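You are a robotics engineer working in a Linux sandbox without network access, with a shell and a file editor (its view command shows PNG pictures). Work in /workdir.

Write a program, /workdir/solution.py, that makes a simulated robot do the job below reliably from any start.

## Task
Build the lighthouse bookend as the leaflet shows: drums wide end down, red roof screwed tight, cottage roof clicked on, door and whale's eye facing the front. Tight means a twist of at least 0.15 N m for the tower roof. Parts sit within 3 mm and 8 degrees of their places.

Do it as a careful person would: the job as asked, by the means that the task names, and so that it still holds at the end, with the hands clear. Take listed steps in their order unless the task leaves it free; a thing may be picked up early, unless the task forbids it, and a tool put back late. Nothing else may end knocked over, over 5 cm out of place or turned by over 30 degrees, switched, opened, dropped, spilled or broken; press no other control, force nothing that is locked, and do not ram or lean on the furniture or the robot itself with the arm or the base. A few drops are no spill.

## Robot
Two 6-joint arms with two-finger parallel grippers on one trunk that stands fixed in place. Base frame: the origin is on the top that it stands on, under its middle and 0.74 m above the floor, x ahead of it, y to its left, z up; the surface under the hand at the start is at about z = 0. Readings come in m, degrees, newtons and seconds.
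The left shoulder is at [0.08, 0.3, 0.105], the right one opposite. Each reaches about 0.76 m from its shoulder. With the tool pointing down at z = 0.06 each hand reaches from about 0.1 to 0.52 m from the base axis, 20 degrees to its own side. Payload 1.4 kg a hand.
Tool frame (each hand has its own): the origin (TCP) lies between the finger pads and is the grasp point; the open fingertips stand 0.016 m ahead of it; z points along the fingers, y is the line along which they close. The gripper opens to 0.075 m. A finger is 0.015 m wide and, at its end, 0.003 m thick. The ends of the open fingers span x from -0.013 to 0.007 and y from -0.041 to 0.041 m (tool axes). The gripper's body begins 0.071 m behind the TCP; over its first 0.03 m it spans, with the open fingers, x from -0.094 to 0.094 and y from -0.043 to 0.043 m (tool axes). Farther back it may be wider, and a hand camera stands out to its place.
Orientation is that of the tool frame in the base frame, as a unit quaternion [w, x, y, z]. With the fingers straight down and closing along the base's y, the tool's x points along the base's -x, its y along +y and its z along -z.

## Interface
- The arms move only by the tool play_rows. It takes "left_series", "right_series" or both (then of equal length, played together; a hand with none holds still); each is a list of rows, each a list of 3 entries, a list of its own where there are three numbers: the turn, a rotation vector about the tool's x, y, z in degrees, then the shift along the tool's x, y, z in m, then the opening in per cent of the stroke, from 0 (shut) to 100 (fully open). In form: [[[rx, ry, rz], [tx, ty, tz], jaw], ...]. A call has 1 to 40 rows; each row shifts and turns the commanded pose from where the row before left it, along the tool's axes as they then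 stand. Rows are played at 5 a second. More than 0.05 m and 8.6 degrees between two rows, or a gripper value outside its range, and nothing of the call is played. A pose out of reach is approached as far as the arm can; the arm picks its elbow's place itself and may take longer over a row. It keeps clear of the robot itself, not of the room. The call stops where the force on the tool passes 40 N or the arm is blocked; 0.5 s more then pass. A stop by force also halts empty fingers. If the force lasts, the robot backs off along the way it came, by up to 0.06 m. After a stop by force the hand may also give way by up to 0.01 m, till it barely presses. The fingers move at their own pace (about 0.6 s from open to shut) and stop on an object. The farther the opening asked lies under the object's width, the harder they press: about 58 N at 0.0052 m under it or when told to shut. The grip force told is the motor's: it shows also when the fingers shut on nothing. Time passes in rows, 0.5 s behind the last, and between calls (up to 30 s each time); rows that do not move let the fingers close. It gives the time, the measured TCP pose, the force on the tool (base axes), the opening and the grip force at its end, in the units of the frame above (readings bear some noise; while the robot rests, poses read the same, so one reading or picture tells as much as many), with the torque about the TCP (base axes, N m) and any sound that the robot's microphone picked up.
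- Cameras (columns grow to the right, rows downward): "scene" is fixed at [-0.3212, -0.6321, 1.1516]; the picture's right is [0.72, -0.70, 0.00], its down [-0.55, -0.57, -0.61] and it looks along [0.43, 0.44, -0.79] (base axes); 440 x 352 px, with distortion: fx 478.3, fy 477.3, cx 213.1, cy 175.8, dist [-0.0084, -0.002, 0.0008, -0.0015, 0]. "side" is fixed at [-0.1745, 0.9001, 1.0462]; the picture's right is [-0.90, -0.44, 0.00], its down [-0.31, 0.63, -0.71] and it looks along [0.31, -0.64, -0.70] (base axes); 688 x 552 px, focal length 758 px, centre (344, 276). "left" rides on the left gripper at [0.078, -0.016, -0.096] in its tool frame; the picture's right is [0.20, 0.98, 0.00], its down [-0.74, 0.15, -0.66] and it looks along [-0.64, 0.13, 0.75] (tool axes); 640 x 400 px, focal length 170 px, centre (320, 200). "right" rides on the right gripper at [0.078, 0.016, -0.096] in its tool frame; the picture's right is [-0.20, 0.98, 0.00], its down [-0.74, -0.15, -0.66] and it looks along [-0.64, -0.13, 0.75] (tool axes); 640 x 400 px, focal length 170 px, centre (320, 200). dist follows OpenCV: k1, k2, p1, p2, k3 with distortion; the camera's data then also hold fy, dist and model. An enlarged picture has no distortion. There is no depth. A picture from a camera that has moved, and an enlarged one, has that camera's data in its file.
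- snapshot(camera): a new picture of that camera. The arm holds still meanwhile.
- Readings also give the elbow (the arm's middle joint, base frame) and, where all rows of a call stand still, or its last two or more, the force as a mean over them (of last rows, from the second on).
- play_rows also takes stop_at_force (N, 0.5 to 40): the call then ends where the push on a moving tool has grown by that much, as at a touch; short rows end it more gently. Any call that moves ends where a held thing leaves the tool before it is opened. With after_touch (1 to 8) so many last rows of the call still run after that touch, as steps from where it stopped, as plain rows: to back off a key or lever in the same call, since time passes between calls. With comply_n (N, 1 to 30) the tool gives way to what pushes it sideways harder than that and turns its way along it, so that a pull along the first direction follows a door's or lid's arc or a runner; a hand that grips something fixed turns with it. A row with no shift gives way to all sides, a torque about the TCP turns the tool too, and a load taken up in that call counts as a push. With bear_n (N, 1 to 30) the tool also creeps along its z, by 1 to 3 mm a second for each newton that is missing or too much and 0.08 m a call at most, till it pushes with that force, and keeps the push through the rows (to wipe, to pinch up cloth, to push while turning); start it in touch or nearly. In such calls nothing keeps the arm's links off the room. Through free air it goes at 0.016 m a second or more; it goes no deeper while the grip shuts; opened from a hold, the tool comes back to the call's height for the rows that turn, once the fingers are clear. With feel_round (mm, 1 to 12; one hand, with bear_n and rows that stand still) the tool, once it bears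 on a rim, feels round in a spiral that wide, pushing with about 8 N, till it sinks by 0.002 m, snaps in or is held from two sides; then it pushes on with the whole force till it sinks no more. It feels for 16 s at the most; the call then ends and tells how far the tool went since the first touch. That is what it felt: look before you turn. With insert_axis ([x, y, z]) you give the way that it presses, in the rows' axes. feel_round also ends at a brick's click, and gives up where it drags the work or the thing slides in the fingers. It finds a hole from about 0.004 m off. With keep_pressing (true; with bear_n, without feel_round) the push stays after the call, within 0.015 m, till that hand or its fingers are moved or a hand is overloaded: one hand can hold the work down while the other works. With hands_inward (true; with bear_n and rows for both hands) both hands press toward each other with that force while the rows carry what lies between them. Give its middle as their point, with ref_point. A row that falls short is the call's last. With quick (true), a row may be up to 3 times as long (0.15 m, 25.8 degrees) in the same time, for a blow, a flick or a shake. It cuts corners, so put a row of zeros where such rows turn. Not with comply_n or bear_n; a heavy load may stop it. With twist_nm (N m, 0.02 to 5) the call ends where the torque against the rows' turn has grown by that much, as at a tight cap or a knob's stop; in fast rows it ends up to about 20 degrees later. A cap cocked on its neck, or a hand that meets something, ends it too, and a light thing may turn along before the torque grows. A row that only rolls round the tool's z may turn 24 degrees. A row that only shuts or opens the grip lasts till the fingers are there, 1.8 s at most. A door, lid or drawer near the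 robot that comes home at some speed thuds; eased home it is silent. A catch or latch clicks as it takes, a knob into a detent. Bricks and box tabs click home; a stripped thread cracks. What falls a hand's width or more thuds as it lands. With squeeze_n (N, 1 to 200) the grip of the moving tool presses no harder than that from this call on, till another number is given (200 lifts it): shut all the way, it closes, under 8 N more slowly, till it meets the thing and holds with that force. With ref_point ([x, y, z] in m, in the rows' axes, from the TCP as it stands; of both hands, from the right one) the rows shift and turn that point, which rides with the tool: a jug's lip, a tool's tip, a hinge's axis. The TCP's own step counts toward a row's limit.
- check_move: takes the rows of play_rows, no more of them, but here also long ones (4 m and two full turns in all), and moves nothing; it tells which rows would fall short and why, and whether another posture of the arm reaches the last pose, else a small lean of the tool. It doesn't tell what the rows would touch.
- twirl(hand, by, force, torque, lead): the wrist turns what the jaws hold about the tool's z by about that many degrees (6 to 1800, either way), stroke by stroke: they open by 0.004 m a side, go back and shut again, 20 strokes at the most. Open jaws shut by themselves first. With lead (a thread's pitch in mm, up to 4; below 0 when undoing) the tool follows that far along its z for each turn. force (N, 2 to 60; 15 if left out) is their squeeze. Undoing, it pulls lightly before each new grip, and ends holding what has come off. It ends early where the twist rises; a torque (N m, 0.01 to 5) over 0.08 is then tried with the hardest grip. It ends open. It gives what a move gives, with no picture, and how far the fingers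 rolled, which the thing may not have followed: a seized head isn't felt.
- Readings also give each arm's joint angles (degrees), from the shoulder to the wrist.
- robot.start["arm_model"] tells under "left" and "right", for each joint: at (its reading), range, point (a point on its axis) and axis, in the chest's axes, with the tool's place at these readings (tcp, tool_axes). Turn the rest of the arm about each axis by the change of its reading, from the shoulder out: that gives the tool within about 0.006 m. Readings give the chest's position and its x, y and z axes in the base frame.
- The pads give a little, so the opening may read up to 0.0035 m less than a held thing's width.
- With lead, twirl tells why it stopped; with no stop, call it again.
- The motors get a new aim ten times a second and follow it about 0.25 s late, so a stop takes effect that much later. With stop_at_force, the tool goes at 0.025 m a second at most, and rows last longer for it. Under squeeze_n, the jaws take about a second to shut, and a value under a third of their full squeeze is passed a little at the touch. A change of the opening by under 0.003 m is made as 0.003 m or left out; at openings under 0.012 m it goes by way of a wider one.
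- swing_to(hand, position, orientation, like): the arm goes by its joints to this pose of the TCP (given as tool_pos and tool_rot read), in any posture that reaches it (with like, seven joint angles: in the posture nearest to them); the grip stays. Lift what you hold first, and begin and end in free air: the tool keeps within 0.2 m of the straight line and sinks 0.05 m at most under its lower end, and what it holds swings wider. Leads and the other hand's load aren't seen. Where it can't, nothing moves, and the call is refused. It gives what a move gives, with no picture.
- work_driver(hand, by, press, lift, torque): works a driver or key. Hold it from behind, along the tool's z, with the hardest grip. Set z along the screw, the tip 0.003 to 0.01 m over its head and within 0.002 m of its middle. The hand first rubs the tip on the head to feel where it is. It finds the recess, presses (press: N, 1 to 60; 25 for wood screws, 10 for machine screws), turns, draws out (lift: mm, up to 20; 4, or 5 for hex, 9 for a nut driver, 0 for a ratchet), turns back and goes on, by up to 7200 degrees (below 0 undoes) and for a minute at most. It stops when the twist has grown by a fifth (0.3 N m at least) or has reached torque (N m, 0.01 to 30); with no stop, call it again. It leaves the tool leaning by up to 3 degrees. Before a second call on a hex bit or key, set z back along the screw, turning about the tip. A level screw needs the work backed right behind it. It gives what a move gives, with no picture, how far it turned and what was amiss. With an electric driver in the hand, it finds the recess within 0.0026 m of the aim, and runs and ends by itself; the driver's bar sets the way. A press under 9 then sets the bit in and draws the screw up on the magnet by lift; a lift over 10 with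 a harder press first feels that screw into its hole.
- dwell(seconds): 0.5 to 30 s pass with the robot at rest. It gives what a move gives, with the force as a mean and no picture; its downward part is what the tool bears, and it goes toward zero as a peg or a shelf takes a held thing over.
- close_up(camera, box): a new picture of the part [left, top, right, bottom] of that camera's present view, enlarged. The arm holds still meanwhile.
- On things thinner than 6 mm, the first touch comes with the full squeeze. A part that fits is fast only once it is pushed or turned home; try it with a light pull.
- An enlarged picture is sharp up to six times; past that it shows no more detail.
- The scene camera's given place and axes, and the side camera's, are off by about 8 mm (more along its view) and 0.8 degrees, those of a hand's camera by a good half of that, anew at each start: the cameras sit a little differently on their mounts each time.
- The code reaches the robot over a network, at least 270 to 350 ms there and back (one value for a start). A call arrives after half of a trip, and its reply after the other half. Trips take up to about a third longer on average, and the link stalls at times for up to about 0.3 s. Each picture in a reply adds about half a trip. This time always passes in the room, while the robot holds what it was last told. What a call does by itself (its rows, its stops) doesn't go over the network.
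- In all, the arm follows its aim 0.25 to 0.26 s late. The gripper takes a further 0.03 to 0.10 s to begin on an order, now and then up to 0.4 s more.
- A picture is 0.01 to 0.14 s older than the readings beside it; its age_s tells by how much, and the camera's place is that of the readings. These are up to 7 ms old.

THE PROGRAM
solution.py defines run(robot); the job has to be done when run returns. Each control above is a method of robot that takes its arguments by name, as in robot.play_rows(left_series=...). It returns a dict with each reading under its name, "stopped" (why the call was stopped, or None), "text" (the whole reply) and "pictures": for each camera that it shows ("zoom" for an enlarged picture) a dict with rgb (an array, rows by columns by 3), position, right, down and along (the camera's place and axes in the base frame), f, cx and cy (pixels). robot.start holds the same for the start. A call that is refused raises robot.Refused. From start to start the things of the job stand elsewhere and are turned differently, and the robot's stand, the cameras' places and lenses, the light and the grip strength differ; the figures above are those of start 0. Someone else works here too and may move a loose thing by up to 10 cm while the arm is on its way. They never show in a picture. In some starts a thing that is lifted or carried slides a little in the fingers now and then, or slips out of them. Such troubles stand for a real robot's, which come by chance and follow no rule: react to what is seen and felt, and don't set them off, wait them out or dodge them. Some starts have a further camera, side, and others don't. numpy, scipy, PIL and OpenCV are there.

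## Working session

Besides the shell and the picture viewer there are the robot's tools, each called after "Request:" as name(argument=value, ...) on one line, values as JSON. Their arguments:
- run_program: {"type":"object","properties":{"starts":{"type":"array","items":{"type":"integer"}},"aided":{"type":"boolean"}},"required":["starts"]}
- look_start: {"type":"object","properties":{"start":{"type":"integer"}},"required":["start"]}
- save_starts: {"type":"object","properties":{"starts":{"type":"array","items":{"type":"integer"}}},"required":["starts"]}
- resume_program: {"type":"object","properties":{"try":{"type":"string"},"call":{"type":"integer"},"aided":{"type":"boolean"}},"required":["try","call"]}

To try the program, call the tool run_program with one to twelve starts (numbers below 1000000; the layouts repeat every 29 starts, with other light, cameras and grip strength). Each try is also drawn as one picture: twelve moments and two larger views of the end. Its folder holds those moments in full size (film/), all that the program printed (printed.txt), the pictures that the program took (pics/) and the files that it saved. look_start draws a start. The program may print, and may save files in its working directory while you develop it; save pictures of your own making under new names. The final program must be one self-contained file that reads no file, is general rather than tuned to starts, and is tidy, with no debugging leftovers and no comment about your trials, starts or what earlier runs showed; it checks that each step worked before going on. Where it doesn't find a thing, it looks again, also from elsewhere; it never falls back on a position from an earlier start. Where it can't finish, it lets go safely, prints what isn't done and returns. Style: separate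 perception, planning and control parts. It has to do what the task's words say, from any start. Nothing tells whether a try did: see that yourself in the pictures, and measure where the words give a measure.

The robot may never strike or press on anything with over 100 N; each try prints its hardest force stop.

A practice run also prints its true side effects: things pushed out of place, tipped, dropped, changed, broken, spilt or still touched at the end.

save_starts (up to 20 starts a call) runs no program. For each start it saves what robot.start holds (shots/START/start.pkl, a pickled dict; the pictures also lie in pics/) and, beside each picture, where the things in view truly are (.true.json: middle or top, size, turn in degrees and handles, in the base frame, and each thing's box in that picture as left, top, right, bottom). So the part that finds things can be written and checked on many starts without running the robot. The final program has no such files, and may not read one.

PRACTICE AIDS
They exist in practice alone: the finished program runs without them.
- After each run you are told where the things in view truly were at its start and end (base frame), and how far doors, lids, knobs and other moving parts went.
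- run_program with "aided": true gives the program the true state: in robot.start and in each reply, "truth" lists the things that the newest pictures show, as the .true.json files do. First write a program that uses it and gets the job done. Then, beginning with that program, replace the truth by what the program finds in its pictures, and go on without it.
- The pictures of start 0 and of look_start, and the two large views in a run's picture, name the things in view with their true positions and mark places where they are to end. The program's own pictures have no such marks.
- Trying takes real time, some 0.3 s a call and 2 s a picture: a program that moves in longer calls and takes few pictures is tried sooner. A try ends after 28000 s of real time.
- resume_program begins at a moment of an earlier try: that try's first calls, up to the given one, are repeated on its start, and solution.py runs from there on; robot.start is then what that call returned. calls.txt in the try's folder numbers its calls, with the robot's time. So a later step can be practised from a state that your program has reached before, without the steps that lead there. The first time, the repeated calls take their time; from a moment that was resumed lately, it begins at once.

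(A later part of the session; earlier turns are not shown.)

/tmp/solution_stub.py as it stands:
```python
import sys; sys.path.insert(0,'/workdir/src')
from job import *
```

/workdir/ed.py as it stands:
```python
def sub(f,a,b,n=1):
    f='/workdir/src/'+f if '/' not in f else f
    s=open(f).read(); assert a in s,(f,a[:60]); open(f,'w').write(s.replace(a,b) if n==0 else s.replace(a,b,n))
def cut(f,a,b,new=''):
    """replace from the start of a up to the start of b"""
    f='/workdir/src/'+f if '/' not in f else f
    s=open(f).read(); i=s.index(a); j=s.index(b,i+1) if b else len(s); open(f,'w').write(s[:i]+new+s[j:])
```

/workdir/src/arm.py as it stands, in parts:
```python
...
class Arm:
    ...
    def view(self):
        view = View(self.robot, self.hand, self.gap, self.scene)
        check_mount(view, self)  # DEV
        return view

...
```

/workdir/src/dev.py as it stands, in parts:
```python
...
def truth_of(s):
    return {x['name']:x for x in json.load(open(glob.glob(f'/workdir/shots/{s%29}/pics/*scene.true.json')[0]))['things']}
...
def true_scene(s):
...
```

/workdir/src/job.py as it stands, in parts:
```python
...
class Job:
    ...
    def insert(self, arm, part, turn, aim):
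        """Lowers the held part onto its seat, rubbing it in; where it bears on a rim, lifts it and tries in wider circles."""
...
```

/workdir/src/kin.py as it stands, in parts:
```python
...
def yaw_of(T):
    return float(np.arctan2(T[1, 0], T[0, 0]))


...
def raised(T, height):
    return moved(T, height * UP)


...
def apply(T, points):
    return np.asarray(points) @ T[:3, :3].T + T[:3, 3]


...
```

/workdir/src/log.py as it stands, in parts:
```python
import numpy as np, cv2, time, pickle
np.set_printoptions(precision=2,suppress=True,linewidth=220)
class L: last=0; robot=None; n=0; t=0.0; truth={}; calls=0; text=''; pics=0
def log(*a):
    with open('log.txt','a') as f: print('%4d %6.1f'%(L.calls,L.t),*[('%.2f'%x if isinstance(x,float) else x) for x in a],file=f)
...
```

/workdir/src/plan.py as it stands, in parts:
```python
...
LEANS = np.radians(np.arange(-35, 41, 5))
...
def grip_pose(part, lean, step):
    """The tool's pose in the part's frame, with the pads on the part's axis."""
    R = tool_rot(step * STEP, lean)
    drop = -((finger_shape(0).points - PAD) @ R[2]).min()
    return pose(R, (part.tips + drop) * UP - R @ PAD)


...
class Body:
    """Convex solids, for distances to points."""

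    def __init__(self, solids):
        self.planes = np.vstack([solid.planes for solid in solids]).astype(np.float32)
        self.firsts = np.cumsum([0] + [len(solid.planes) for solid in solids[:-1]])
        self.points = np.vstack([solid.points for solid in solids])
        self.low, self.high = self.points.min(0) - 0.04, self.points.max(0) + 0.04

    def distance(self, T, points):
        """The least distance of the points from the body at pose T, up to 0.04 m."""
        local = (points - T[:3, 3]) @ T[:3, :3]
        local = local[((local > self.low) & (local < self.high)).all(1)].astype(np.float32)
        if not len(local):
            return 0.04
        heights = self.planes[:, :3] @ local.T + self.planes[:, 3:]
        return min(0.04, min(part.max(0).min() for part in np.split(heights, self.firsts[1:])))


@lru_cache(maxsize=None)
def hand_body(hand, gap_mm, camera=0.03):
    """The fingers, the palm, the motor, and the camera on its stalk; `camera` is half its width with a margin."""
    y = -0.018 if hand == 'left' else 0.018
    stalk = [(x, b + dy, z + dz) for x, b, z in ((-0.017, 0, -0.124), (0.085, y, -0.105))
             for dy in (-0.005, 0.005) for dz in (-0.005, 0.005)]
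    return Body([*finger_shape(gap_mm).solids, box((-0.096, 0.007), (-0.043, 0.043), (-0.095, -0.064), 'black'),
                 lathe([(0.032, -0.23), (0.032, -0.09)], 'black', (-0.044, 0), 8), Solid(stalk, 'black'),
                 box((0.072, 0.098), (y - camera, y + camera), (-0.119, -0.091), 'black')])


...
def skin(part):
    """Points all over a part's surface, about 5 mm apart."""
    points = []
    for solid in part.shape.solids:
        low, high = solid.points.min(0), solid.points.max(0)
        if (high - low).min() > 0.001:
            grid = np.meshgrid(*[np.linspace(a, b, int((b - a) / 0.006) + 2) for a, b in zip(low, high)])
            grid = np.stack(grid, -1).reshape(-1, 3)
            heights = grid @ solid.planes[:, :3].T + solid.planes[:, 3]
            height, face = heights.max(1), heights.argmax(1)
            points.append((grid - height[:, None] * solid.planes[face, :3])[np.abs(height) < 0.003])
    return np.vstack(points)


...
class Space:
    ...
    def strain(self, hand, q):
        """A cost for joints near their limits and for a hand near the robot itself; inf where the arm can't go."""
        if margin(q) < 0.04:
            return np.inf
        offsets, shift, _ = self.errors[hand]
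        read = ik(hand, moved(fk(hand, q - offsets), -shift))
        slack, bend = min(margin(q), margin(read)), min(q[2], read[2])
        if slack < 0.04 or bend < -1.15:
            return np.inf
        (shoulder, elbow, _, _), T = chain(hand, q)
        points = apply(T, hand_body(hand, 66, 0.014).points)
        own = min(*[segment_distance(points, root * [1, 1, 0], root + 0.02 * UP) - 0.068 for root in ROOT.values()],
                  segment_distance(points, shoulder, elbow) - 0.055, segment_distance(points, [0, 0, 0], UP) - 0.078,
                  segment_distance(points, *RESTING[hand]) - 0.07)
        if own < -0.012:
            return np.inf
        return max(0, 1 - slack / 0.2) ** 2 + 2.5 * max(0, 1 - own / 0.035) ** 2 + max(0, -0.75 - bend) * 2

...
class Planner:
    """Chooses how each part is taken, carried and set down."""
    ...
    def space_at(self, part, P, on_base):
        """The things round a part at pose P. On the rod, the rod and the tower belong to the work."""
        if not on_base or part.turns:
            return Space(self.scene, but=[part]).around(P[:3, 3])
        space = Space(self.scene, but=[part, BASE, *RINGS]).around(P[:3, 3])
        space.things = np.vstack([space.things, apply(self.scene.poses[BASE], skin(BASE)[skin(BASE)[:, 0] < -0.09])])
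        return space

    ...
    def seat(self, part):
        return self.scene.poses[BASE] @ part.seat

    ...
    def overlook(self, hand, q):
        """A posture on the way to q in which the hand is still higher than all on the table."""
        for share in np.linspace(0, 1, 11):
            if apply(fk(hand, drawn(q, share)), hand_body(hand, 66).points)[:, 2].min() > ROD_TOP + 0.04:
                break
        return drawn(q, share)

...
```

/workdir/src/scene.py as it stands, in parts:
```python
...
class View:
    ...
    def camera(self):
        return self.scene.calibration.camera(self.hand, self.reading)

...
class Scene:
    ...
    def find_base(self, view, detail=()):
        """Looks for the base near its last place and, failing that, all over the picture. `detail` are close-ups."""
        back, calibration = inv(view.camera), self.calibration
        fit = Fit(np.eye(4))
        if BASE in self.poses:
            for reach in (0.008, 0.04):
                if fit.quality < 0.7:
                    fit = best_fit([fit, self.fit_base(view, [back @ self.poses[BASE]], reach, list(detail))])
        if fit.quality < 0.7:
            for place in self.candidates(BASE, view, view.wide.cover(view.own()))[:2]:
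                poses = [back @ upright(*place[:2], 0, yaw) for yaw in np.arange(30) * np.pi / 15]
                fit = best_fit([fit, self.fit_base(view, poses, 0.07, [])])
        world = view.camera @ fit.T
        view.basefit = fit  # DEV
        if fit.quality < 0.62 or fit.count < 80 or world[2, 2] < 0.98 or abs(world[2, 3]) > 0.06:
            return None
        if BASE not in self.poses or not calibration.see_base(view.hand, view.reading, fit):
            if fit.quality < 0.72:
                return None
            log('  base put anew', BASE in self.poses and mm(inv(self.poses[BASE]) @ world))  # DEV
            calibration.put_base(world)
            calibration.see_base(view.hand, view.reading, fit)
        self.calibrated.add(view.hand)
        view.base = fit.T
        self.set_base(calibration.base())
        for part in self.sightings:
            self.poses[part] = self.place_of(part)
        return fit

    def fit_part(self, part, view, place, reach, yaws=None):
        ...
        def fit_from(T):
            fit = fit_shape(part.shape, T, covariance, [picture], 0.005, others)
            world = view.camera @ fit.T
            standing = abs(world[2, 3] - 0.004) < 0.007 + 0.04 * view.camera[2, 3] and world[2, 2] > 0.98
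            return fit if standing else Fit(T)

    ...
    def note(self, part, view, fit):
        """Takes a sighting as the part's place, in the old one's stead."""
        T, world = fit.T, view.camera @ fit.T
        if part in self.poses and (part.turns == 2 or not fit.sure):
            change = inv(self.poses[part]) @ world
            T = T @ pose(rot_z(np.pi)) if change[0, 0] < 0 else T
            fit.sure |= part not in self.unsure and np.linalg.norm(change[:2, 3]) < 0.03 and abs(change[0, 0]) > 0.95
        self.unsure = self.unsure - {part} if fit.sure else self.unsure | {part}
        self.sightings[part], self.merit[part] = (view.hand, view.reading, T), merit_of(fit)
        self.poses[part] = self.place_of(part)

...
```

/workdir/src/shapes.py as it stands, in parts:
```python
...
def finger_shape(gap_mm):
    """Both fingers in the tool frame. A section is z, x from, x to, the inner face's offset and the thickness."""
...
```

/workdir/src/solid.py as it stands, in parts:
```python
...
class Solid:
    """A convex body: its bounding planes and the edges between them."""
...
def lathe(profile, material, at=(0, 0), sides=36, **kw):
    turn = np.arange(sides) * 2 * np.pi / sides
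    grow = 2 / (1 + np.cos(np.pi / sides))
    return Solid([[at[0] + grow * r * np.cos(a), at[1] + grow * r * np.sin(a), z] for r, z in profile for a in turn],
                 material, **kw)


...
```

View /workdir/runs/031_start22/film.png

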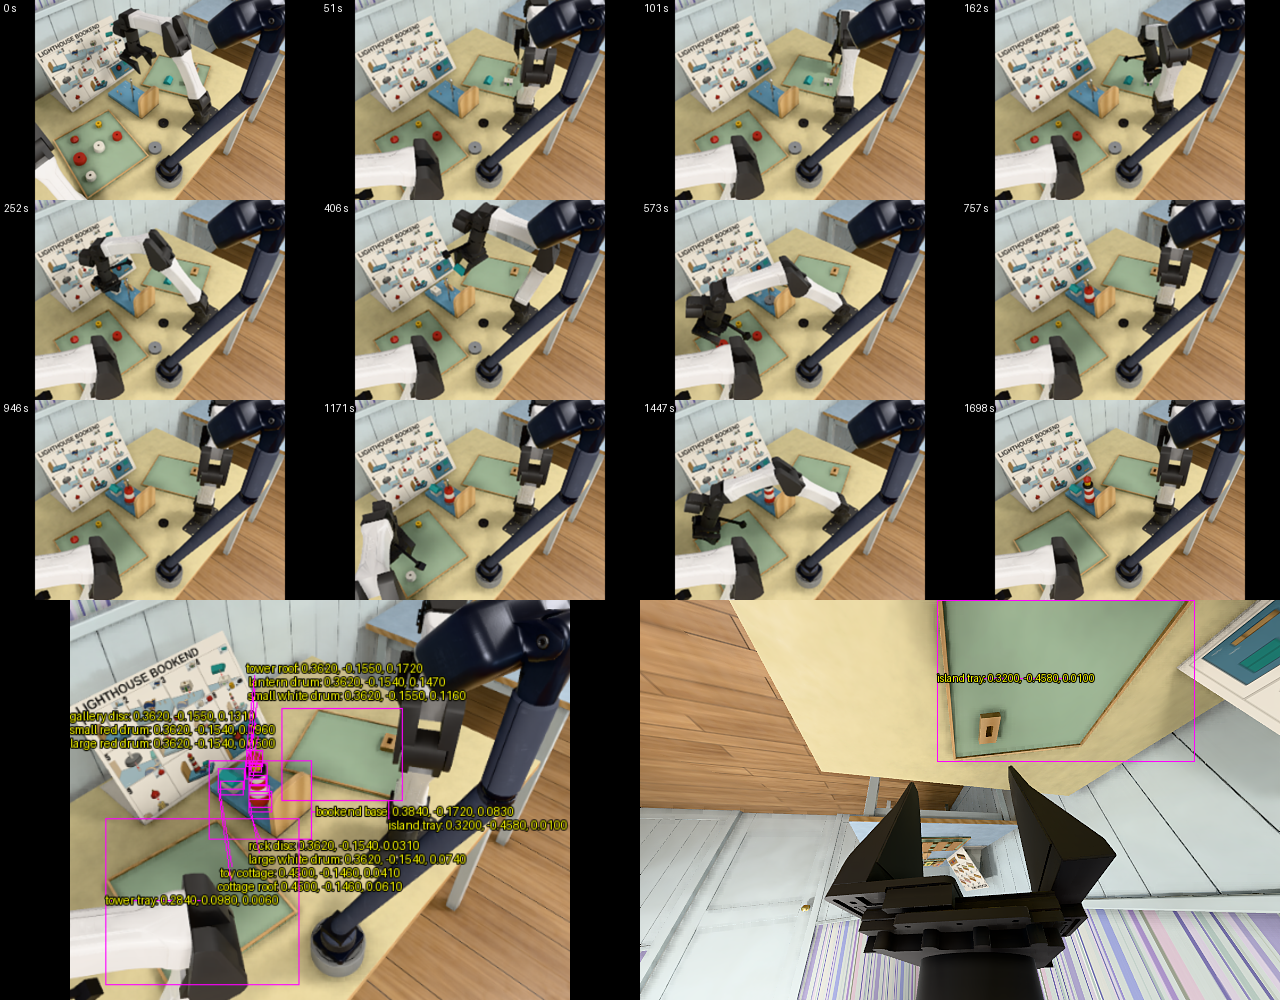

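```bash
cd /workdir && cat t_plan.py; cat t_cal3.py | head -60; cat src/vis.py
```

```text
import sys; sys.path.insert(0,'src')
from dev import *
for s in ([int(a) for a in sys.argv[1:]] or range(29)):
    sc=true_scene(s); pl=Planner(sc); o=[]; t0=time.time()
    for p in PARTS:
        w=''
        for k in range(3):
            leg=pl.next_leg(p)
            if leg is None: w+='NONE'; break
            w+='%s%d(%.1f)'%(leg.grasp.hand[0].upper(),round(np.degrees(leg.grasp.lean)),leg.cost); sc.poses[p]=leg.goal
            if np.linalg.norm(leg.goal[:3,3]-pl.seat(p)[:3,3])<1e-3: break
            w+='>'
        sc.poses[p]=pl.seat(p); sc.seated.append(p); o.append(w)
    print(s,'%.0fs'%(time.time()-t0),' '.join(o),flush=True)
import sys; sys.path.insert(0,'src')
from dev import *
from scipy.optimize import least_squares
for s in (3,2,0):
    d=pickle.load(open(f'/workdir/shots/{s}/start.pkl','rb'))
    for h in HANDS: print(s,h,(fk(h,to_canon(h,d[h+'_joint angles']))[:3,3]-d[h+'_tool_pos'])*1e3,d[h+'_tool_pos'])
for f in sorted(glob.glob('/tmp/cal_*.pkl')):
    D,cal=pickle.load(open(f,'rb')); print(f[9:-4])
    for h in HANDS:
        E=[d for d in D if d['hand']==h]
        if len(E)<10: continue
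        mount=nudge(camera_mount(h),cal[0][Calibration.OWN[h]][6:])
        for name in ('true side','read side'):
            def errs(x):
                W=pose(None,x[6:9])
                tool=(lambda q: W@fk(h,q+x[:6])) if name=='true side' else (lambda q: fk(h,ik(h,W@fk(h,q))+x[:6]))
                return np.array([twist(inv(tool(d['q'])@mount)@upright(*d['true'][:2],0,d['true'][2])@inv(d['T'])) for d in E])
            S=np.array([.05]*6+[.02]*3)
            def res(y): return np.concatenate([(errs(y*S)/([.004]*3+[.002]*3)).ravel(),y])
            x=least_squares(res,np.zeros(9),loss='soft_l1',max_nfev=12).x*S
            out=[]
            for r in (.24,.34):
                q=ik(h,pose(tool_rot(0,0),ROOT[h]*[1,1,0]+[r,0,.06])); out.append(((fk(h,q+x[:6])-fk(h,q))[:3,3]+x[6:])*1e3)
            print('  ',h,len(E),'%-6s'%name,np.degrees(x[:6]).round(1),'root',(x[6:]*1e3).round(1),'rms',(np.sqrt((errs(x)**2).mean(0))*DM).round(1),'net',out[0].round(0),out[1].round(0))
from shapes import *
from scipy.ndimage import gaussian_filter1d

# Each material's shade in light and in shadow, and its spread: log red/green and log blue/green against the table's,
# and log brightness.
SHADES = {
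    'table': [(0.0, 0.0, 5.35), (0.03, -0.10, 4.3), (0.03, 0.045, 0.25)],
    'tray': [(-0.2, 0.105, 5.25), (-0.19, 0.06, 4.2), (0.035, 0.04, 0.25)],
    'wood': [(0.115, -0.03, 5.35), (0.2, -0.38, 4.15), (0.035, 0.08, 0.25)],
    'sea': [(-0.42, 0.45, 5.15), (-0.5, 0.38, 4.1), (0.09, 0.055, 0.3)],
    'red': [(0.7, 0.12, 4.8), (1.1, -0.2, 3.9), (0.22, 0.22, 0.4)],
    'white': [(-0.05, 0.24, 5.6), (-0.03, 0.15, 4.75), (0.03, 0.045, 0.18)],
    'grey': [(-0.09, 0.31, 5.0), (-0.05, 0.17, 4.05), (0.035, 0.045, 0.2)],
    'black': [(-0.05, 0.33, 3.9), (0.03, -0.3, 3.4), (0.08, 0.11, 0.32)],
    'yellow': [(0.14, -0.7, 4.9), (0.17, -1.7, 4.2), (0.07, 0.2, 0.35)],
    'teal': [(-0.55, 0.27, 5.1), (-1.6, 0.26, 4.2), (0.15, 0.055, 0.45)],
    'navy': [(-0.4, 0.62, 4.3), (-1.2, 0.88, 4.2), (0.15, 0.11, 0.4)],
    'green': [(-0.7, -0.3, 4.4), (-1.2, -0.65, 4.1), (0.25, 0.2, 0.4)]}
SHADE_LOW, SHADE_STEP, SHADE_BINS = np.array([-1.8, -1.9, 3.0]), np.array([0.02, 0.02, 0.1]), np.array([165, 150, 28])


def shade(rgb):
    x = np.log(rgb + 15)
    return np.stack([x[..., 0] - x[..., 1], x[..., 2] - x[..., 1], x.mean(-1)], -1)


@lru_cache(maxsize=None)
def likeness_table():
    """How like each material each shade is, from 0 to 255."""
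    grid = (np.indices(SHADE_BINS).reshape(3, -1).T * SHADE_STEP + SHADE_LOW).astype(np.float32)
    distance = np.zeros((len(MATERIALS), len(grid)), np.float32)
    for name, (light, shadow, spread) in SHADES.items():
        offset, run = (grid - light) / spread, np.subtract(shadow, light) / spread
        distance[MAT[name]] = np.square(offset - np.clip(offset @ run / (run @ run), 0, 1)[:, None] * run).sum(1)
    nearest = np.minimum(distance[1:-1].min(0), 5)
    return (255 * np.exp(-np.maximum(distance - nearest, 0) / 6)).astype(np.uint8)


def table_tint(rgb):
    """The table's hue in this camera: the one that, with a tray's beside it, covers most of the picture."""
    hue = shade(cv2.blur(rgb, (3, 3)))[::2, ::2, :2].reshape(-1, 2)
    counts = np.histogram2d(*hue.T, bins=100, range=[(-0.505, 0.495), (-0.805, 0.195)])[0]
    counts = np.sqrt(cv2.GaussianBlur(counts, (0, 0), 1.2))
    score = (counts * (0.2 * counts.max() + np.roll(counts, (20, -10), (0, 1))))[42:73, 32:72]
    i, j = np.unravel_index(score.argmax(), score.shape)
    return np.array([-0.08 + 0.01 * i, -0.48 + 0.01 * j, 0.0])


class Picture:
    def __init__(self, rgb, f, centre, tint):
        self.rgb, self.f, self.c, self.tint = np.ascontiguousarray(rgb, np.float32), f, np.asarray(centre, float), tint
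        self.size = np.array(rgb.shape[1::-1])

    def project(self, X):
        return X[..., :2] / np.maximum(X[..., 2:], 1e-4) * self.f + self.c

    def rays(self, uv):
        return unit(np.concatenate([(uv - self.c) / self.f, np.ones(uv.shape[:-1] + (1,))], -1))

    def inside(self, uv, border=0):
        return ((uv >= border) & (uv <= self.size - 1 - border)).all(-1)

    def sample(self, uv):
        flat = np.clip(uv, -1e4, 1e4).astype(np.float32).reshape(-1, 1, 2)
        out = [cv2.remap(self.rgb, part[..., 0], part[..., 1], cv2.INTER_LINEAR, borderMode=cv2.BORDER_REPLICATE)
               for part in np.split(flat, np.arange(30000, len(flat), 30000)) if len(part)]
        return (np.concatenate(out) if out else np.zeros(0)).reshape(uv.shape[:-1] + (3,))

    def shades(self, rgb):
        bins = np.clip(np.rint((shade(rgb) - self.tint - SHADE_LOW) / SHADE_STEP), 0, SHADE_BINS - 1).astype(int)
        return np.ravel_multi_index(np.moveaxis(bins, -1, 0), SHADE_BINS)

    def likeness(self, uv, *materials):
        """How like any one of the materials the picture is at these places, from 0 to 1."""
        shades = self.shades((self.sample(uv - 0.5) + self.sample(uv + 0.5)) / 2)
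        return np.max([likeness_table()[m, shades] for m in materials], 0) / 255

    def piece(self, corner, size, scale):
        """A part of the picture at a smaller scale."""
        smooth = cv2.GaussianBlur(self.rgb, (0, 0), 0.45 / scale)
        warp = np.array([[scale, 0, -corner[0] * scale], [0, scale, -corner[1] * scale]])
        rgb = cv2.warpAffine(smooth, warp, tuple(np.ceil(size * scale).astype(int).tolist()), borderMode=cv2.BORDER_REPLICATE)
        return Picture(rgb, self.f * scale, (self.c - corner) * scale, self.tint)

    def cover(self, things, grow=1):
        """Where these shapes, posed in the camera, lie in the picture."""
        mask = np.zeros(self.rgb.shape[:2], np.uint8)
        for shape, T in things:
            for solid in shape.solids:
                seen = apply(T, solid.points)
                if seen[:, 2].max() > 0.01:
                    seen[:, 2] = np.maximum(seen[:, 2], 0.01)
                    cv2.fillConvexPoly(mask, cv2.convexHull(np.rint(self.project(seen)).astype(np.int32)), 1)
        return cv2.dilate(mask, np.ones((2 * grow + 1, 2 * grow + 1))) > 0

    def open_at(self, uv, cover):
        at = np.clip(np.rint(uv), 0, self.size - 1).astype(int)
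        return self.inside(uv) & ~cover[at[..., 1], at[..., 0]]


def across(normal):
    return normal @ np.array([[0.0, 1], [-1, 0]])


def outline(shape, T, picture, others=(), count=400, spacing=3.0):
    """Points on the shape's visible edges: place, pixel, normal in the picture and the materials on both sides."""
    E, eye = shape.edges, inv(T)[:3, 3]
    view = unit(eye - E[:, :3])
    first, second = (view * E[:, 6:9]).sum(1), (view * E[:, 9:12]).sum(1)
    shown = np.where(E[:, 12] > 0, np.maximum(first, second) > 0.02, (first > 0) != (second > 0))
    E, owner = E[shown], shape.owner[shown]
    cuts = np.ceil(np.linalg.norm(E[:, 3:6] - E[:, :3], axis=1) / 0.004).astype(int)
    edge = np.repeat(np.arange(len(E)), cuts)
    step = (E[edge, 3:6] - E[edge, :3]) / cuts[edge, None]
    start = E[edge, :3] + step * (np.arange(len(edge)) - np.repeat(np.cumsum(cuts) - cuts, cuts))[:, None]
    a, b = apply(T, start), apply(T, start + step)
    ua, ub = picture.project(a), picture.project(b)
    length = np.linalg.norm(ub - ua, axis=1) * (a[:, 2] > 0.01) * (b[:, 2] > 0.01) * picture.inside((ua + ub) / 2, 3)
    run = np.cumsum(length)
    total = run[-1] if len(run) else 0.0
    at = np.arange(0.5, total, max(spacing, total / count))
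    k = np.searchsorted(run, at)
    X = start[k] + step[k] * (1 - (run[k] - at) / length[k])[:, None]
    seen = apply(T, X)
    uv, far = picture.project(seen), np.linalg.norm(seen, axis=1)
    normal = across(unit(ub[k] - ua[k]))
    keep = picture.inside(uv, 3) & (shape.cast(T, unit(seen), owner[edge[k]])[0] > far - 0.0004)
    sides, faces, depths = [], [], []
    for sign in (-1, 1):
        rays = picture.rays(uv + sign * 2.0 * normal)
        depth, material, face = shape.cast(T, rays)
        if others:
            behind, stuff = cast_all(others, rays)
            material = np.where(behind < depth, stuff, material)
            keep &= cast_all(others, picture.rays(uv + sign * 4.0 * normal))[0] > far - 0.002
        sides.append(material)
        faces.append(face)
        depths.append(np.minimum(depth, 9.0))
    same = (sides[0] == sides[1]) & ((faces[0] * faces[1]).sum(1) > 0.9) & (np.abs(depths[0] - depths[1]) < 0.004)
    keep &= ~same & (np.minimum(*depths) < 9.0)
    return X[keep], uv[keep], normal[keep], np.stack(sides, 1)[keep]


def interior(shape, T, picture, others=(), count=18):
    """A grid of pixels on the shape's visible, painted faces, and the material at each."""
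    corners = np.clip(picture.project(apply(T, shape.points)), 0, picture.size - 1)
    uv = np.stack(np.meshgrid(*np.linspace(corners.min(0), corners.max(0), count).T), -1).reshape(-1, 2)
    depth, material, _ = shape.cast(T, picture.rays(uv))
    keep = (depth < cast_all(others, picture.rays(uv))[0]) & (material != MAT['plain'])
    return uv[keep], material[keep]


def colour_agreement(shape, T, picture, others=()):
    uv, material = interior(shape, T, picture, others)
    return float(np.mean(likeness_table()[material, picture.shades(picture.sample(uv))]) / 255) if len(uv) else 0.0


def edge_mark(slope, brightness):
    contrast = slope / (brightness + 25)
    return contrast ** 2 / (contrast ** 2 + 0.03 ** 2)


def edge_maps(picture):
    """How well an edge is marked at each pixel, for eight bearings of its normal."""
    gx, gy = (cv2.Sobel(picture.rgb, cv2.CV_32F, *d) / 16 for d in ((1, 0), (0, 1)))
    return np.array([edge_mark(np.linalg.norm(gx * np.cos(a) + gy * np.sin(a), axis=2), picture.rgb.max(2))
                     for a in np.arange(8) * np.pi / 8])


def bearing(normal):
    return np.rint(np.arctan2(normal[:, 1], normal[:, 0]) / np.pi * 8).astype(int) % 8


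def find_edges(picture, uv, normal, sides, reach):
    """Offset of the likeliest edge along each normal, how well it is marked, and that with its colours weighed in."""
    step, reach = max(0.5, np.median(reach) / 24), reach[:, None]
    n = int(np.ceil(reach.max() / step)) + int(np.ceil(3.0 / step)) + 2
    t = np.arange(-n, n + 1) * step
    line = uv[:, None] + t[None, :, None] * normal[:, None]
    colour = sum(picture.sample(line + k * across(normal)[:, None]) for k in (-1.2, 0, 1.2)) / 3
    slope = np.linalg.norm(gaussian_filter1d(colour, max(0.9 / step, 0.8), axis=1, order=1), axis=2) / step
    smooth = gaussian_filter1d(colour, 1.0 / step, axis=1)
    peak = (slope >= np.roll(slope, 1, 1)) & (slope > np.roll(slope, -1, 1)) & (np.abs(t) <= reach) & picture.inside(line, 1)
    mark = edge_mark(slope, smooth.max(2)) * peak
    weight, shades, gap = mark.copy(), picture.shades(smooth), max(1, int(round(2.5 / step)))
    for own, other, shift in ((sides[:, :1], sides[:, 1:], gap), (sides[:, 1:], sides[:, :1], -gap)):
        beside = np.roll(shades, shift, 1)
        weight *= np.where(own == MAT['any'], 1 - 0.6 / 255 * likeness_table()[other, beside] * (other != MAT['plain']),
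                           0.15 + 0.85 / 255 * likeness_table()[own, beside])
    best = (weight * np.exp(-(t / reach) ** 2)).argmax(1).clip(1, 2 * n - 1)
    row = np.arange(len(uv))
    before, here, after = (slope[row, best + k] for k in (-1, 0, 1))
    shift = 0.5 * (before - after) / np.minimum(before - 2 * here + after, -1e-6)
    return t[best] + shift.clip(-0.5, 0.5) * step, mark[row, best], weight[row, best]


def spread(*sigmas):
    return np.diag(np.square(sigmas))


class Fit:
    """A shape's pose in the camera, what the edges tell of it, and how well edges and colours agree (0 to 1)."""

    def __init__(self, T, information=np.zeros((6, 6)), found=0.0, colour=0.0, count=0):
        self.T, self.information, self.found, self.colour, self.count = T, information, found, colour, count
        self.sure = True
        self.quality = found * min(1.0, colour / 0.7) * min(1.0, count / 40)
        self.match = found * min(1.0, colour / 0.35) * min(1.0, count / 40)


def fit_shape(shape, T0, covariance, pictures, reach, others=(), start=None, finish=0.0):
    """Moves the shape from T0 (known with this covariance) onto the edges within `reach` metres of it."""
    prior, T, fine = np.linalg.inv(covariance), T0 if start is None else start, 0
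    while fine < 2 and reach >= finish:
        marks = []
        for picture in pictures:
            X, uv, normal, sides = outline(shape, T, picture, others, count=300)
            if len(X) > 5:
                depth = apply(T, X)[:, 2]
                pixels = np.clip(reach * picture.f / np.maximum(depth, 0.4 * np.median(depth)), 2.5, 70)
                offset, mark, weight = find_edges(picture, uv, normal, sides, pixels)
                marks.append((picture, X, normal, uv + offset[:, None] * normal, mark, weight, pixels))
        if not marks:
            return Fit(T)
        for shrink in (1.0, 0.6, 0.4, 0.25, 0.2, 0.2):
            information, pull, hits = np.zeros((6, 6)), np.zeros(6), []
            for picture, X, normal, goal, mark, weight, pixels in marks:
                seen = apply(T, X)
                miss = ((goal - picture.project(seen)) * normal).sum(1)
                gain = normal * picture.f / seen[:, 2:]
                gain = np.column_stack([gain, -(gain * seen[:, :2]).sum(1) / seen[:, 2]]) @ T[:3, :3]
                J = np.hstack([np.cross(X, gain), gain])
                grain = np.maximum(1.0, 0.0002 * picture.f / seen[:, 2])
                scale = np.maximum(0.6 * grain, pixels * shrink * 0.5)
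                w = weight / (1 + (miss / scale) ** 2) ** 2 / (np.maximum(grain, scale) ** 2 * max(1.0, len(X) / 100))
                information += J.T @ (J * w[:, None])
                pull += J.T @ (w * miss)
                hits.append((np.abs(miss) < 1.2 * grain) & (mark > 0.25))
            T = nudge(T, np.linalg.solve(information + prior, pull - prior @ twist(inv(T0) @ T)))
        fine += max(np.median(m[-1]) for m in marks) <= 2.5
        reach *= 0.5
    hits = np.concatenate(hits)
    return Fit(T, information, float(hits.mean()), colour_agreement(shape, T, marks[0][0], others), len(hits))


def slide(T, point, picture, shift, normal):
    """The pose moved square to `normal` so that its `point` shifts by so many pixels."""
    seen = apply(T, point)
    ray = picture.rays(picture.project(seen) + shift)
    return pose(T[:3, :3], T[:3, 3] + ray * np.clip((seen @ normal) / (ray @ normal), 0.02, 1.5) - seen)


def search(shape, poses, picture, reach, normal, others=()):
    """Slides each pose by up to `reach` metres to where edges and colours match best. Gives them best first."""
    middle = (shape.points.min(0) + shape.points.max(0)) / 2
    seen = np.vstack([apply(T, shape.points) for T in poses])
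    corners = np.clip(picture.project(seen), -0.3 * picture.size, 1.3 * picture.size)
    pixels = reach * picture.f / max(np.median(seen[:, 2]), 0.05)
    scale = min(1.0, 70 / max(np.ptp(corners, axis=0).max(), pixels, 1.0))
    n = int(np.ceil(pixels * scale))
    corner = corners.min(0) - (n + 6) / scale
    small = picture.piece(corner, np.ptp(corners, axis=0) + 2 * (n + 6) / scale, scale)
    grid = np.stack(np.meshgrid(*map(np.arange, small.size)), -1)
    hidden = small.cover(others) | ~picture.inside(grid / scale + corner)
    shades = small.shades(small.rgb)
    paints = sorted({solid.material for solid in shape.solids} - {MAT['plain']})
    colours = {m: np.where(hidden, 0.4, likeness_table()[m, shades] / 255) for m in paints}
    own = np.max(list(colours.values()), 0)
    edges = np.where(hidden, 0.3, edge_maps(small))

    def mean(maps, uv):
        at = np.clip(np.rint(uv), n, small.size - n - 1).astype(int)
        return sum(m[v - n:v + n + 1, u - n:u + n + 1] for m, (u, v) in zip(maps, at)) / max(len(at), 1)

    results, offsets = [], np.arange(-n, n + 1)
    for T in poses:
        _, uv, facing, sides = outline(shape, T, small, count=90, spacing=1.5)
        inner, material = interior(shape, T, small, count=12)
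        if len(uv) < 8 or len(inner) < 4:
            continue
        outer = np.vstack([(uv + sign * 3 * facing)[sides[:, k] == MAT['any']] for k, sign in enumerate((-1, 1))])
        score = (mean([colours[m] for m in material], inner) + mean([edges[b] for b in bearing(facing)], uv)
                 - 0.4 * mean([own] * len(outer), outer) - 0.03 * (offsets[:, None] ** 2 + offsets ** 2) / n ** 2)
        v, u = np.unravel_index(score.argmax(), score.shape)
        results.append((score[v, u], slide(T, middle, small, np.array([u - n, v - n]), normal)))
    return [T for _, T in sorted(results, key=lambda result: -result[0])]


def comb(shape, poses, shifts, picture, others=()):
    """Shifts each pose by that one of `shifts` (in the camera) which puts most of its outline on edges. Best first."""
    small = picture.piece(np.zeros(2), picture.size, 0.6)
    edges, results = edge_maps(small), []
    for T in poses:
        X, _, facing, _ = outline(shape, T, small, others, count=160, spacing=1.5)
        if len(X) > 8:
            at = np.clip(np.rint(small.project(apply(T, X) + shifts[:, None])), 0, small.size - 1).astype(int)
            score = edges[bearing(facing), at[..., 1], at[..., 0]].mean(1)
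            results.append((score.max(), pose(None, shifts[score.argmax()]) @ T))
    return [T for _, T in sorted(results, key=lambda result: -result[0])]
```

```bash
cd /workdir && python - <<'EOF'
from ed import *
sub('plan.py','''    """Convex solids, for distances to points."""

    def __init__(self, solids):
        self.planes = np.vstack([solid.planes for solid in solids]).astype(np.float32)
''','''    """Convex solids, for distances to points. The `padded` ones count as 8 mm thicker all round."""

    def __init__(self, solids, padded=()):
        self.planes = np.vstack([s.planes for s in solids] + [s.planes - [0, 0, 0, 0.008] for s in padded]).astype(np.float32)
        solids = [*solids, *padded]
''')
cut('plan.py','def hand_body','@lru_cache(maxsize=None)\ndef part_body','''def hand_body(hand, gap_mm):
    """The fingers, and behind them the palm, the motor, and the camera on its stalk."""
    y = -0.018 if hand == 'left' else 0.018
    stalk = [(x, b + dy, z + dz) for x, b, z in ((-0.017, 0, -0.124), (0.085, y, -0.105))
             for dy in (-0.005, 0.005) for dz in (-0.005, 0.005)]
    return Body(finger_shape(gap_mm).solids,
                [box((-0.096, 0.007), (-0.043, 0.043), (-0.095, -0.064), 'black'), Solid(stalk, 'black'),
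                 lathe([(0.032, -0.23), (0.032, -0.09)], 'black', (-0.044, 0), 8),
                 box((0.072, 0.098), (y - 0.014, y + 0.014), (-0.119, -0.091), 'black')])


''')
sub('plan.py','hand_body(hand, 66, 0.014)','hand_body(hand, 66)')
sub('plan.py','''    points = []
    for solid in part.shape.solids:
''','''    points, sleeve = [], lathe([(0.009, 0.08), (0.009, ROD_TOP + 0.005)], 'plain', ROD, 12)
    for solid in part.shape.solids + [sleeve] * (part is BASE):
''')
sub('plan.py','''about 5 mm apart."""''','''about 5 mm apart. The rod, which is easily caught, counts as thicker."""''')
sub('scene.py',"        self.calibrated.add(view.hand)\n","        sighting(view, BASE, fit)  # DEV\n        self.calibrated.add(view.hand)\n")
sub('scene.py',"        T, world = fit.T, view.camera @ fit.T\n","        T, world = fit.T, view.camera @ fit.T\n        sighting(view, part, fit)  # DEV\n")
sub('scene.py',"abs(world[2, 3] - 0.004) < 0.007 + 0.04 * view.camera[2, 3]","abs(world[2, 3] - 0.006) < 0.02")
open('src/log.py','a').write('''
def sighting(view,part,fit):
    t=L.truth.get({'base':'bookend base','whale':'toy whale','cottage':'toy cottage'}.get(part.name,part.name))
    with open('sight.pkl','ab') as f: pickle.dump(dict(call=L.calls,hand=view.hand,reading=view.reading,part=part.name,T=fit.T,info=fit.information,q=fit.quality,true=t,mount=inv(view.tool),held=view.hand in view.scene.held,cam=view.camera),f)
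''')
sub('log.py','import numpy as np, cv2, time, pickle','import numpy as np, cv2, time, pickle\nfrom kin import inv')
EOF
cp /tmp/solution_stub.py solution.py; cp /tmp/solution_stub.py stub.py; cp /tmp/h_ins.py h_ins.py
(python t_plan.py $(seq 0 14) > /tmp/o1 & python t_plan.py $(seq 15 28) > /tmp/o2; wait); cat /tmp/o1 /tmp/o2
```

```text
0 11s R10(1.5) R0(2.1)>L5(0.8) R10(0.8) L5(3.8)>R20(0.1) L35(0.2) L35(0.2) R25(0.1) L35(0.2) L35(0.2) L35(0.2) L35(0.2)
1 14s R10(2.3) R20(2.7)>R20(1.4) R15(1.3) R20(0.0) L25(0.1) L25(0.1) R25(0.1) L25(0.1) L25(0.1) L25(0.1) L25(0.1)
2 9s R5(1.4) R-15(3.0)>R35(1.4) R30(1.6) R20(0.1) L30(0.2) L30(0.2) R25(0.1) L30(0.2) R20(0.1) L30(0.2) L30(0.2)
3 7s L10(1.8) L0(1.0) L5(0.8) L-25(2.8) L20(0.0) L20(0.0) L20(0.1) L20(0.0) L20(0.0) L20(0.0) L20(0.0)
4 6s R-5(1.6) R0(0.9) R15(0.9) R-20(1.2) L25(0.1) L25(0.1) L25(0.1) L25(0.1) R35(0.3) L25(0.1) L25(0.1)
5 5s R5(1.4) R5(1.5) R10(1.0) R20(0.0) L20(0.0) L20(0.0) L20(0.0) L20(0.0) L35(0.2) L20(0.0) L20(0.0)
6 5s R40(1.7) R30(1.0) R5(0.9) R25(0.1) L35(0.2) L35(0.2) R25(0.1) L35(0.2) L35(0.2) L35(0.2) L35(0.2)
7 19s R0(4.9)>L10(3.5) R-20(2.1) R25(1.0) R25(0.1) L30(0.1) L30(0.1) R25(0.1) L30(0.1) R20(0.0) L30(0.1) L25(0.1)
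8 7s L35(3.4) L5(0.8) L5(0.8) L20(0.1) L20(0.0) L20(0.0) L20(0.1) L20(0.0) L30(0.1) L20(0.0) L20(0.0)
9 5s R5(1.5) R-5(1.0) R5(0.9) L25(0.1) L25(0.1) L25(0.1) L25(0.1) L25(0.1) R20(0.1) L25(0.1) L25(0.1)
10 11s L10(1.5) R10(2.3)>L25(1.1) R10(2.5)>L25(1.3) L20(0.5) L25(0.5) L25(0.5) L25(0.4) L25(0.2) L30(0.2) L30(0.1) L25(0.1)
11 11s R25(3.1)>L5(1.7) L5(0.8) R5(0.8) L15(3.8) L20(0.0) L20(0.0) L20(0.0) L20(0.0) L20(0.1) L20(0.0) L20(0.0)
12 4s L10(1.5) L10(0.9) L10(0.8) L20(0.0) L20(0.0) L20(0.0) L20(0.0) L20(0.0) L20(0.0) L20(0.0) L20(0.0)
13 6s R35(2.3) R25(0.8) R15(0.9) L25(0.1) L30(0.1) L25(0.1) L25(0.1) L25(0.1) L25(0.1) L25(0.1) L25(0.1)
14 3s L10(1.4) L25(1.0) L5(0.9) L20(0.1) L20(0.0) L20(0.0) L20(0.0) L20(0.0) L20(0.0) L20(0.0) L20(0.0)
15 14s R-10(3.0)>R5(1.5) R10(2.1)>L25(0.8) R5(0.8) R35(0.3) L30(0.1) L30(0.1) R25(0.1) L30(0.1) L30(0.1) L30(0.1) L30(0.1)
16 6s L10(1.4) L10(1.0) L5(0.9) L20(0.0) L20(0.0) L20(0.0) L20(0.0) L20(0.0) L30(0.1) L20(0.0) L20(0.0)
17 9s R5(3.1)>R5(1.5) R5(0.8) R5(0.8) R25(0.6) L40(0.8) R30(0.1) R20(0.0) R40(0.3) R20(0.0) R30(0.1) L40(0.2)
18 7s R10(3.0)>L40(1.8) L5(0.9) L5(0.9) L25(0.1) L20(0.0) L20(0.0) L20(0.0) L20(0.0) L20(0.0) L20(0.0) L20(0.0)
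19 10s R-15(3.3)>R5(1.5) R25(1.1) R5(0.8) L20(0.1) L25(0.1) L25(0.1) L25(0.1) L20(0.2) L30(0.2) L25(0.1) L20(0.0)
20 5s L5(1.4) L5(0.9) L5(0.8) L25(0.9) L20(0.0) L20(0.0) L20(0.0) L20(0.0) L20(0.1) L20(0.0) L20(0.0)
21 5s R5(1.5) R-20(1.4) R5(0.8) R25(0.1) L30(0.1) L30(0.1) L25(0.1) L25(0.1) L25(0.4) L25(0.1) L25(0.1)
22 8s R5(1.4) R5(0.8) R5(0.9) R30(3.1) R30(0.1) R20(0.0) R20(0.0) R25(0.1) R20(0.1) R20(0.0) R30(0.1)
23 12s R5(1.5) R10(2.1)>R25(0.8) R15(0.9) L20(0.1) L20(0.1) L20(0.1) L20(0.0) L20(0.0) L20(0.5) L20(0.0) L20(0.0)
24 9s R40(1.8) R5(2.1)>R5(0.8) R5(0.8) R20(0.0) L30(0.1) L30(0.1) R25(0.1) L30(0.1) L30(0.1) L30(0.1) L30(0.1)
25 4s L0(1.5) L0(0.9) L5(0.8) L20(0.1) L20(0.0) L20(0.0) L20(0.0) L20(0.0) L20(0.0) L20(0.0) L20(0.0)
26 4s L10(1.5) L-5(0.9) L5(0.8) L20(1.9) L20(0.0) L20(0.0) L20(0.0) L20(0.0) L20(0.0) L20(0.0) L20(0.0)
27 15s NONE L-25(2.2) L5(2.4) L20(0.1) L25(0.1) L25(0.1) L20(0.1) L25(0.1) L20(0.1) L25(0.1) L20(0.1)
28 4s L10(1.4) L-5(1.0) L5(0.9) L20(0.1) L20(0.1) L20(0.1) L20(0.1) L20(0.1) L20(0.0) L20(0.1) L20(0.0)
```

```bash
cd /workdir && cat > /tmp/t.py <<'EOF'
import sys; sys.path.insert(0,'/workdir/src')
from dev import *
for s in (27,7,8):
    sc=true_scene(s); pl=Planner(sc); part=WHALE; P=pl.seat(part); B=sc.poses[BASE]; sp=pl.space_at(part,P,True)
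    print(s,B[:2,3],np.degrees(yaw_of(B)),[(t['centre'],t['size'],t['yaw']) for n,t in truth_of(s).items() if 'leaf' in n])
    for h in HANDS:
      for step in (0,12):
        for lean in LEANS:
            T=P@grip_pose(part,lean,step); st=max(sp.strain(h,ik(h,raised(T,z))) for z in (0,.037))
            if st==np.inf: continue
            b=hand_body(h,23); best=(9,)
            for z in (0,.018,.037):
                L=apply(inv(raised(T,z)),sp.things); H=b.planes[:,:3]@L.T+b.planes[:,3:]
                for k,p in enumerate(np.split(H,b.firsts[1:])):
                    if k>=6: d=p.max(0); best=min(best,(d.min()+.008,['palm','stalk','motor','cam'][k-6],z,tuple((apply(inv(B),sp.things[d.argmin()])*1e3).round().tolist())))
            print('  ',h,step,round(np.degrees(lean)),'strain %.1f'%st,'rear %.0f'%(best[0]*1e3),*best[1:])
EOF
python /tmp/t.py
```

```text
27 [0.25 0.29] -179.0 []
   left 12 -30 strain 1.2 rear -4 motor 0 (-97.0, -37.0, 129.0)
   left 12 -25 strain 1.0 rear 4 palm 0 (-22.0, 9.0, 86.0)
   left 12 -20 strain 1.0 rear 4 palm 0 (-22.0, 9.0, 91.0)
   left 12 -15 strain 1.5 rear 4 palm 0 (-22.0, 9.0, 97.0)
   left 12 -10 strain 2.3 rear 4 palm 0 (-22.0, 9.0, 97.0)
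   left 12 -5 strain 3.3 rear 4 palm 0 (-22.0, 9.0, 103.0)
7 [ 0.21 -0.09] -171.0 [([0.63, -0.12, 0.133], [0.42, 0.193, 0.265], -91.0)]
   left 0 0 strain 4.0 rear 39 cam 0 (-96.0, -59.0, 107.0)
   left 0 5 strain 3.0 rear 30 cam 0 (-97.0, -26.0, 130.0)
   left 0 10 strain 2.0 rear 20 cam 0 (-97.0, -26.0, 130.0)
   left 0 15 strain 1.1 rear 10 cam 0 (-96.0, -37.0, 129.0)
   left 0 20 strain 0.5 rear 1 cam 0 (-97.0, -43.0, 124.0)
   left 0 25 strain 0.1 rear -4 cam 0 (-96.0, -58.0, 112.0)
   left 0 30 strain 0.2 rear -8 cam 0 (-96.0, -54.0, 95.0)
   left 0 35 strain 0.4 rear -12 cam 0 (-96.0, -54.0, 83.0)
   left 12 -35 strain 0.4 rear -17 motor 0 (-96.0, -37.0, 129.0)
   left 12 -30 strain 0.2 rear -4 motor 0 (-96.0, -37.0, 129.0)
   left 12 -25 strain 0.0 rear 4 palm 0 (-22.0, 9.0, 86.0)
   left 12 -20 strain 0.0 rear 4 palm 0 (-22.0, 9.0, 91.0)
   left 12 -15 strain 0.0 rear 4 palm 0 (-22.0, 9.0, 97.0)
   left 12 -10 strain 0.0 rear 4 palm 0 (-22.0, 9.0, 97.0)
   left 12 -5 strain 0.0 rear 4 palm 0 (-22.0, 9.0, 103.0)
   left 12 0 strain 0.1 rear 4 palm 0 (-22.0, 9.0, 108.0)
   left 12 5 strain 0.3 rear 4 palm 0 (-22.0, 9.0, 114.0)
   left 12 10 strain 0.6 rear 4 palm 0 (-22.0, 9.0, 120.0)
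   left 12 15 strain 0.8 rear 4 palm 0 (-22.0, 9.0, 131.0)
   left 12 20 strain 1.0 rear 4 palm 0 (-22.0, 9.0, 137.0)
   left 12 25 strain 1.1 rear 5 palm 0 (-18.0, 10.0, 143.0)
   left 12 30 strain 2.2 rear 7 palm 0.018 (-16.0, 12.0, 165.0)
   left 12 35 strain 3.8 rear 13 palm 0.018 (-13.0, 18.0, 171.0)
   right 0 0 strain 4.4 rear 15 cam 0 (-22.0, 9.0, 126.0)
   right 12 -30 strain 0.4 rear -4 motor 0 (-96.0, -37.0, 129.0)
   right 12 -25 strain 0.1 rear 4 palm 0 (-22.0, 9.0, 86.0)
   right 12 -20 strain 0.0 rear 4 palm 0 (-22.0, 9.0, 91.0)
   right 12 -15 strain 0.3 rear 4 palm 0 (-22.0, 9.0, 97.0)
   right 12 -10 strain 0.9 rear 4 palm 0 (-22.0, 9.0, 97.0)
   right 12 -5 strain 1.8 rear 4 palm 0 (-22.0, 9.0, 103.0)
   right 12 0 strain 2.7 rear 4 palm 0 (-22.0, 9.0, 108.0)
   right 12 5 strain 3.9 rear 4 palm 0 (-22.0, 9.0, 114.0)
8 [0.3  0.24] -163.0 []
   left 12 -30 strain 0.6 rear -4 motor 0 (-96.0, -37.0, 129.0)
   left 12 -25 strain 0.2 rear 4 palm 0 (-22.0, 9.0, 86.0)
   left 12 -20 strain 0.0 rear 4 palm 0 (-22.0, 9.0, 91.0)
   left 12 -15 strain 0.0 rear 4 palm 0 (-22.0, 9.0, 97.0)
   left 12 -10 strain 0.0 rear 4 palm 0 (-22.0, 9.0, 97.0)
   left 12 -5 strain 0.0 rear 4 palm 0 (-22.0, 9.0, 103.0)
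   left 12 0 strain 0.0 rear 4 palm 0 (-22.0, 9.0, 108.0)
   left 12 5 strain 0.0 rear 4 palm 0 (-22.0, 9.0, 114.0)
   left 12 10 strain 0.0 rear 4 palm 0 (-22.0, 9.0, 120.0)
   left 12 15 strain 0.0 rear 4 palm 0 (-22.0, 9.0, 131.0)
   left 12 20 strain 0.0 rear 4 palm 0 (-22.0, 9.0, 137.0)
   left 12 25 strain 0.0 rear 5 palm 0 (-18.0, 10.0, 143.0)
   left 12 30 strain 0.1 rear 7 palm 0.018 (-16.0, 12.0, 165.0)
   left 12 35 strain 0.1 rear 13 palm 0.018 (-13.0, 18.0, 171.0)
   left 12 40 strain 0.1 rear 19 palm 0 (-13.0, 18.0, 154.0)
```

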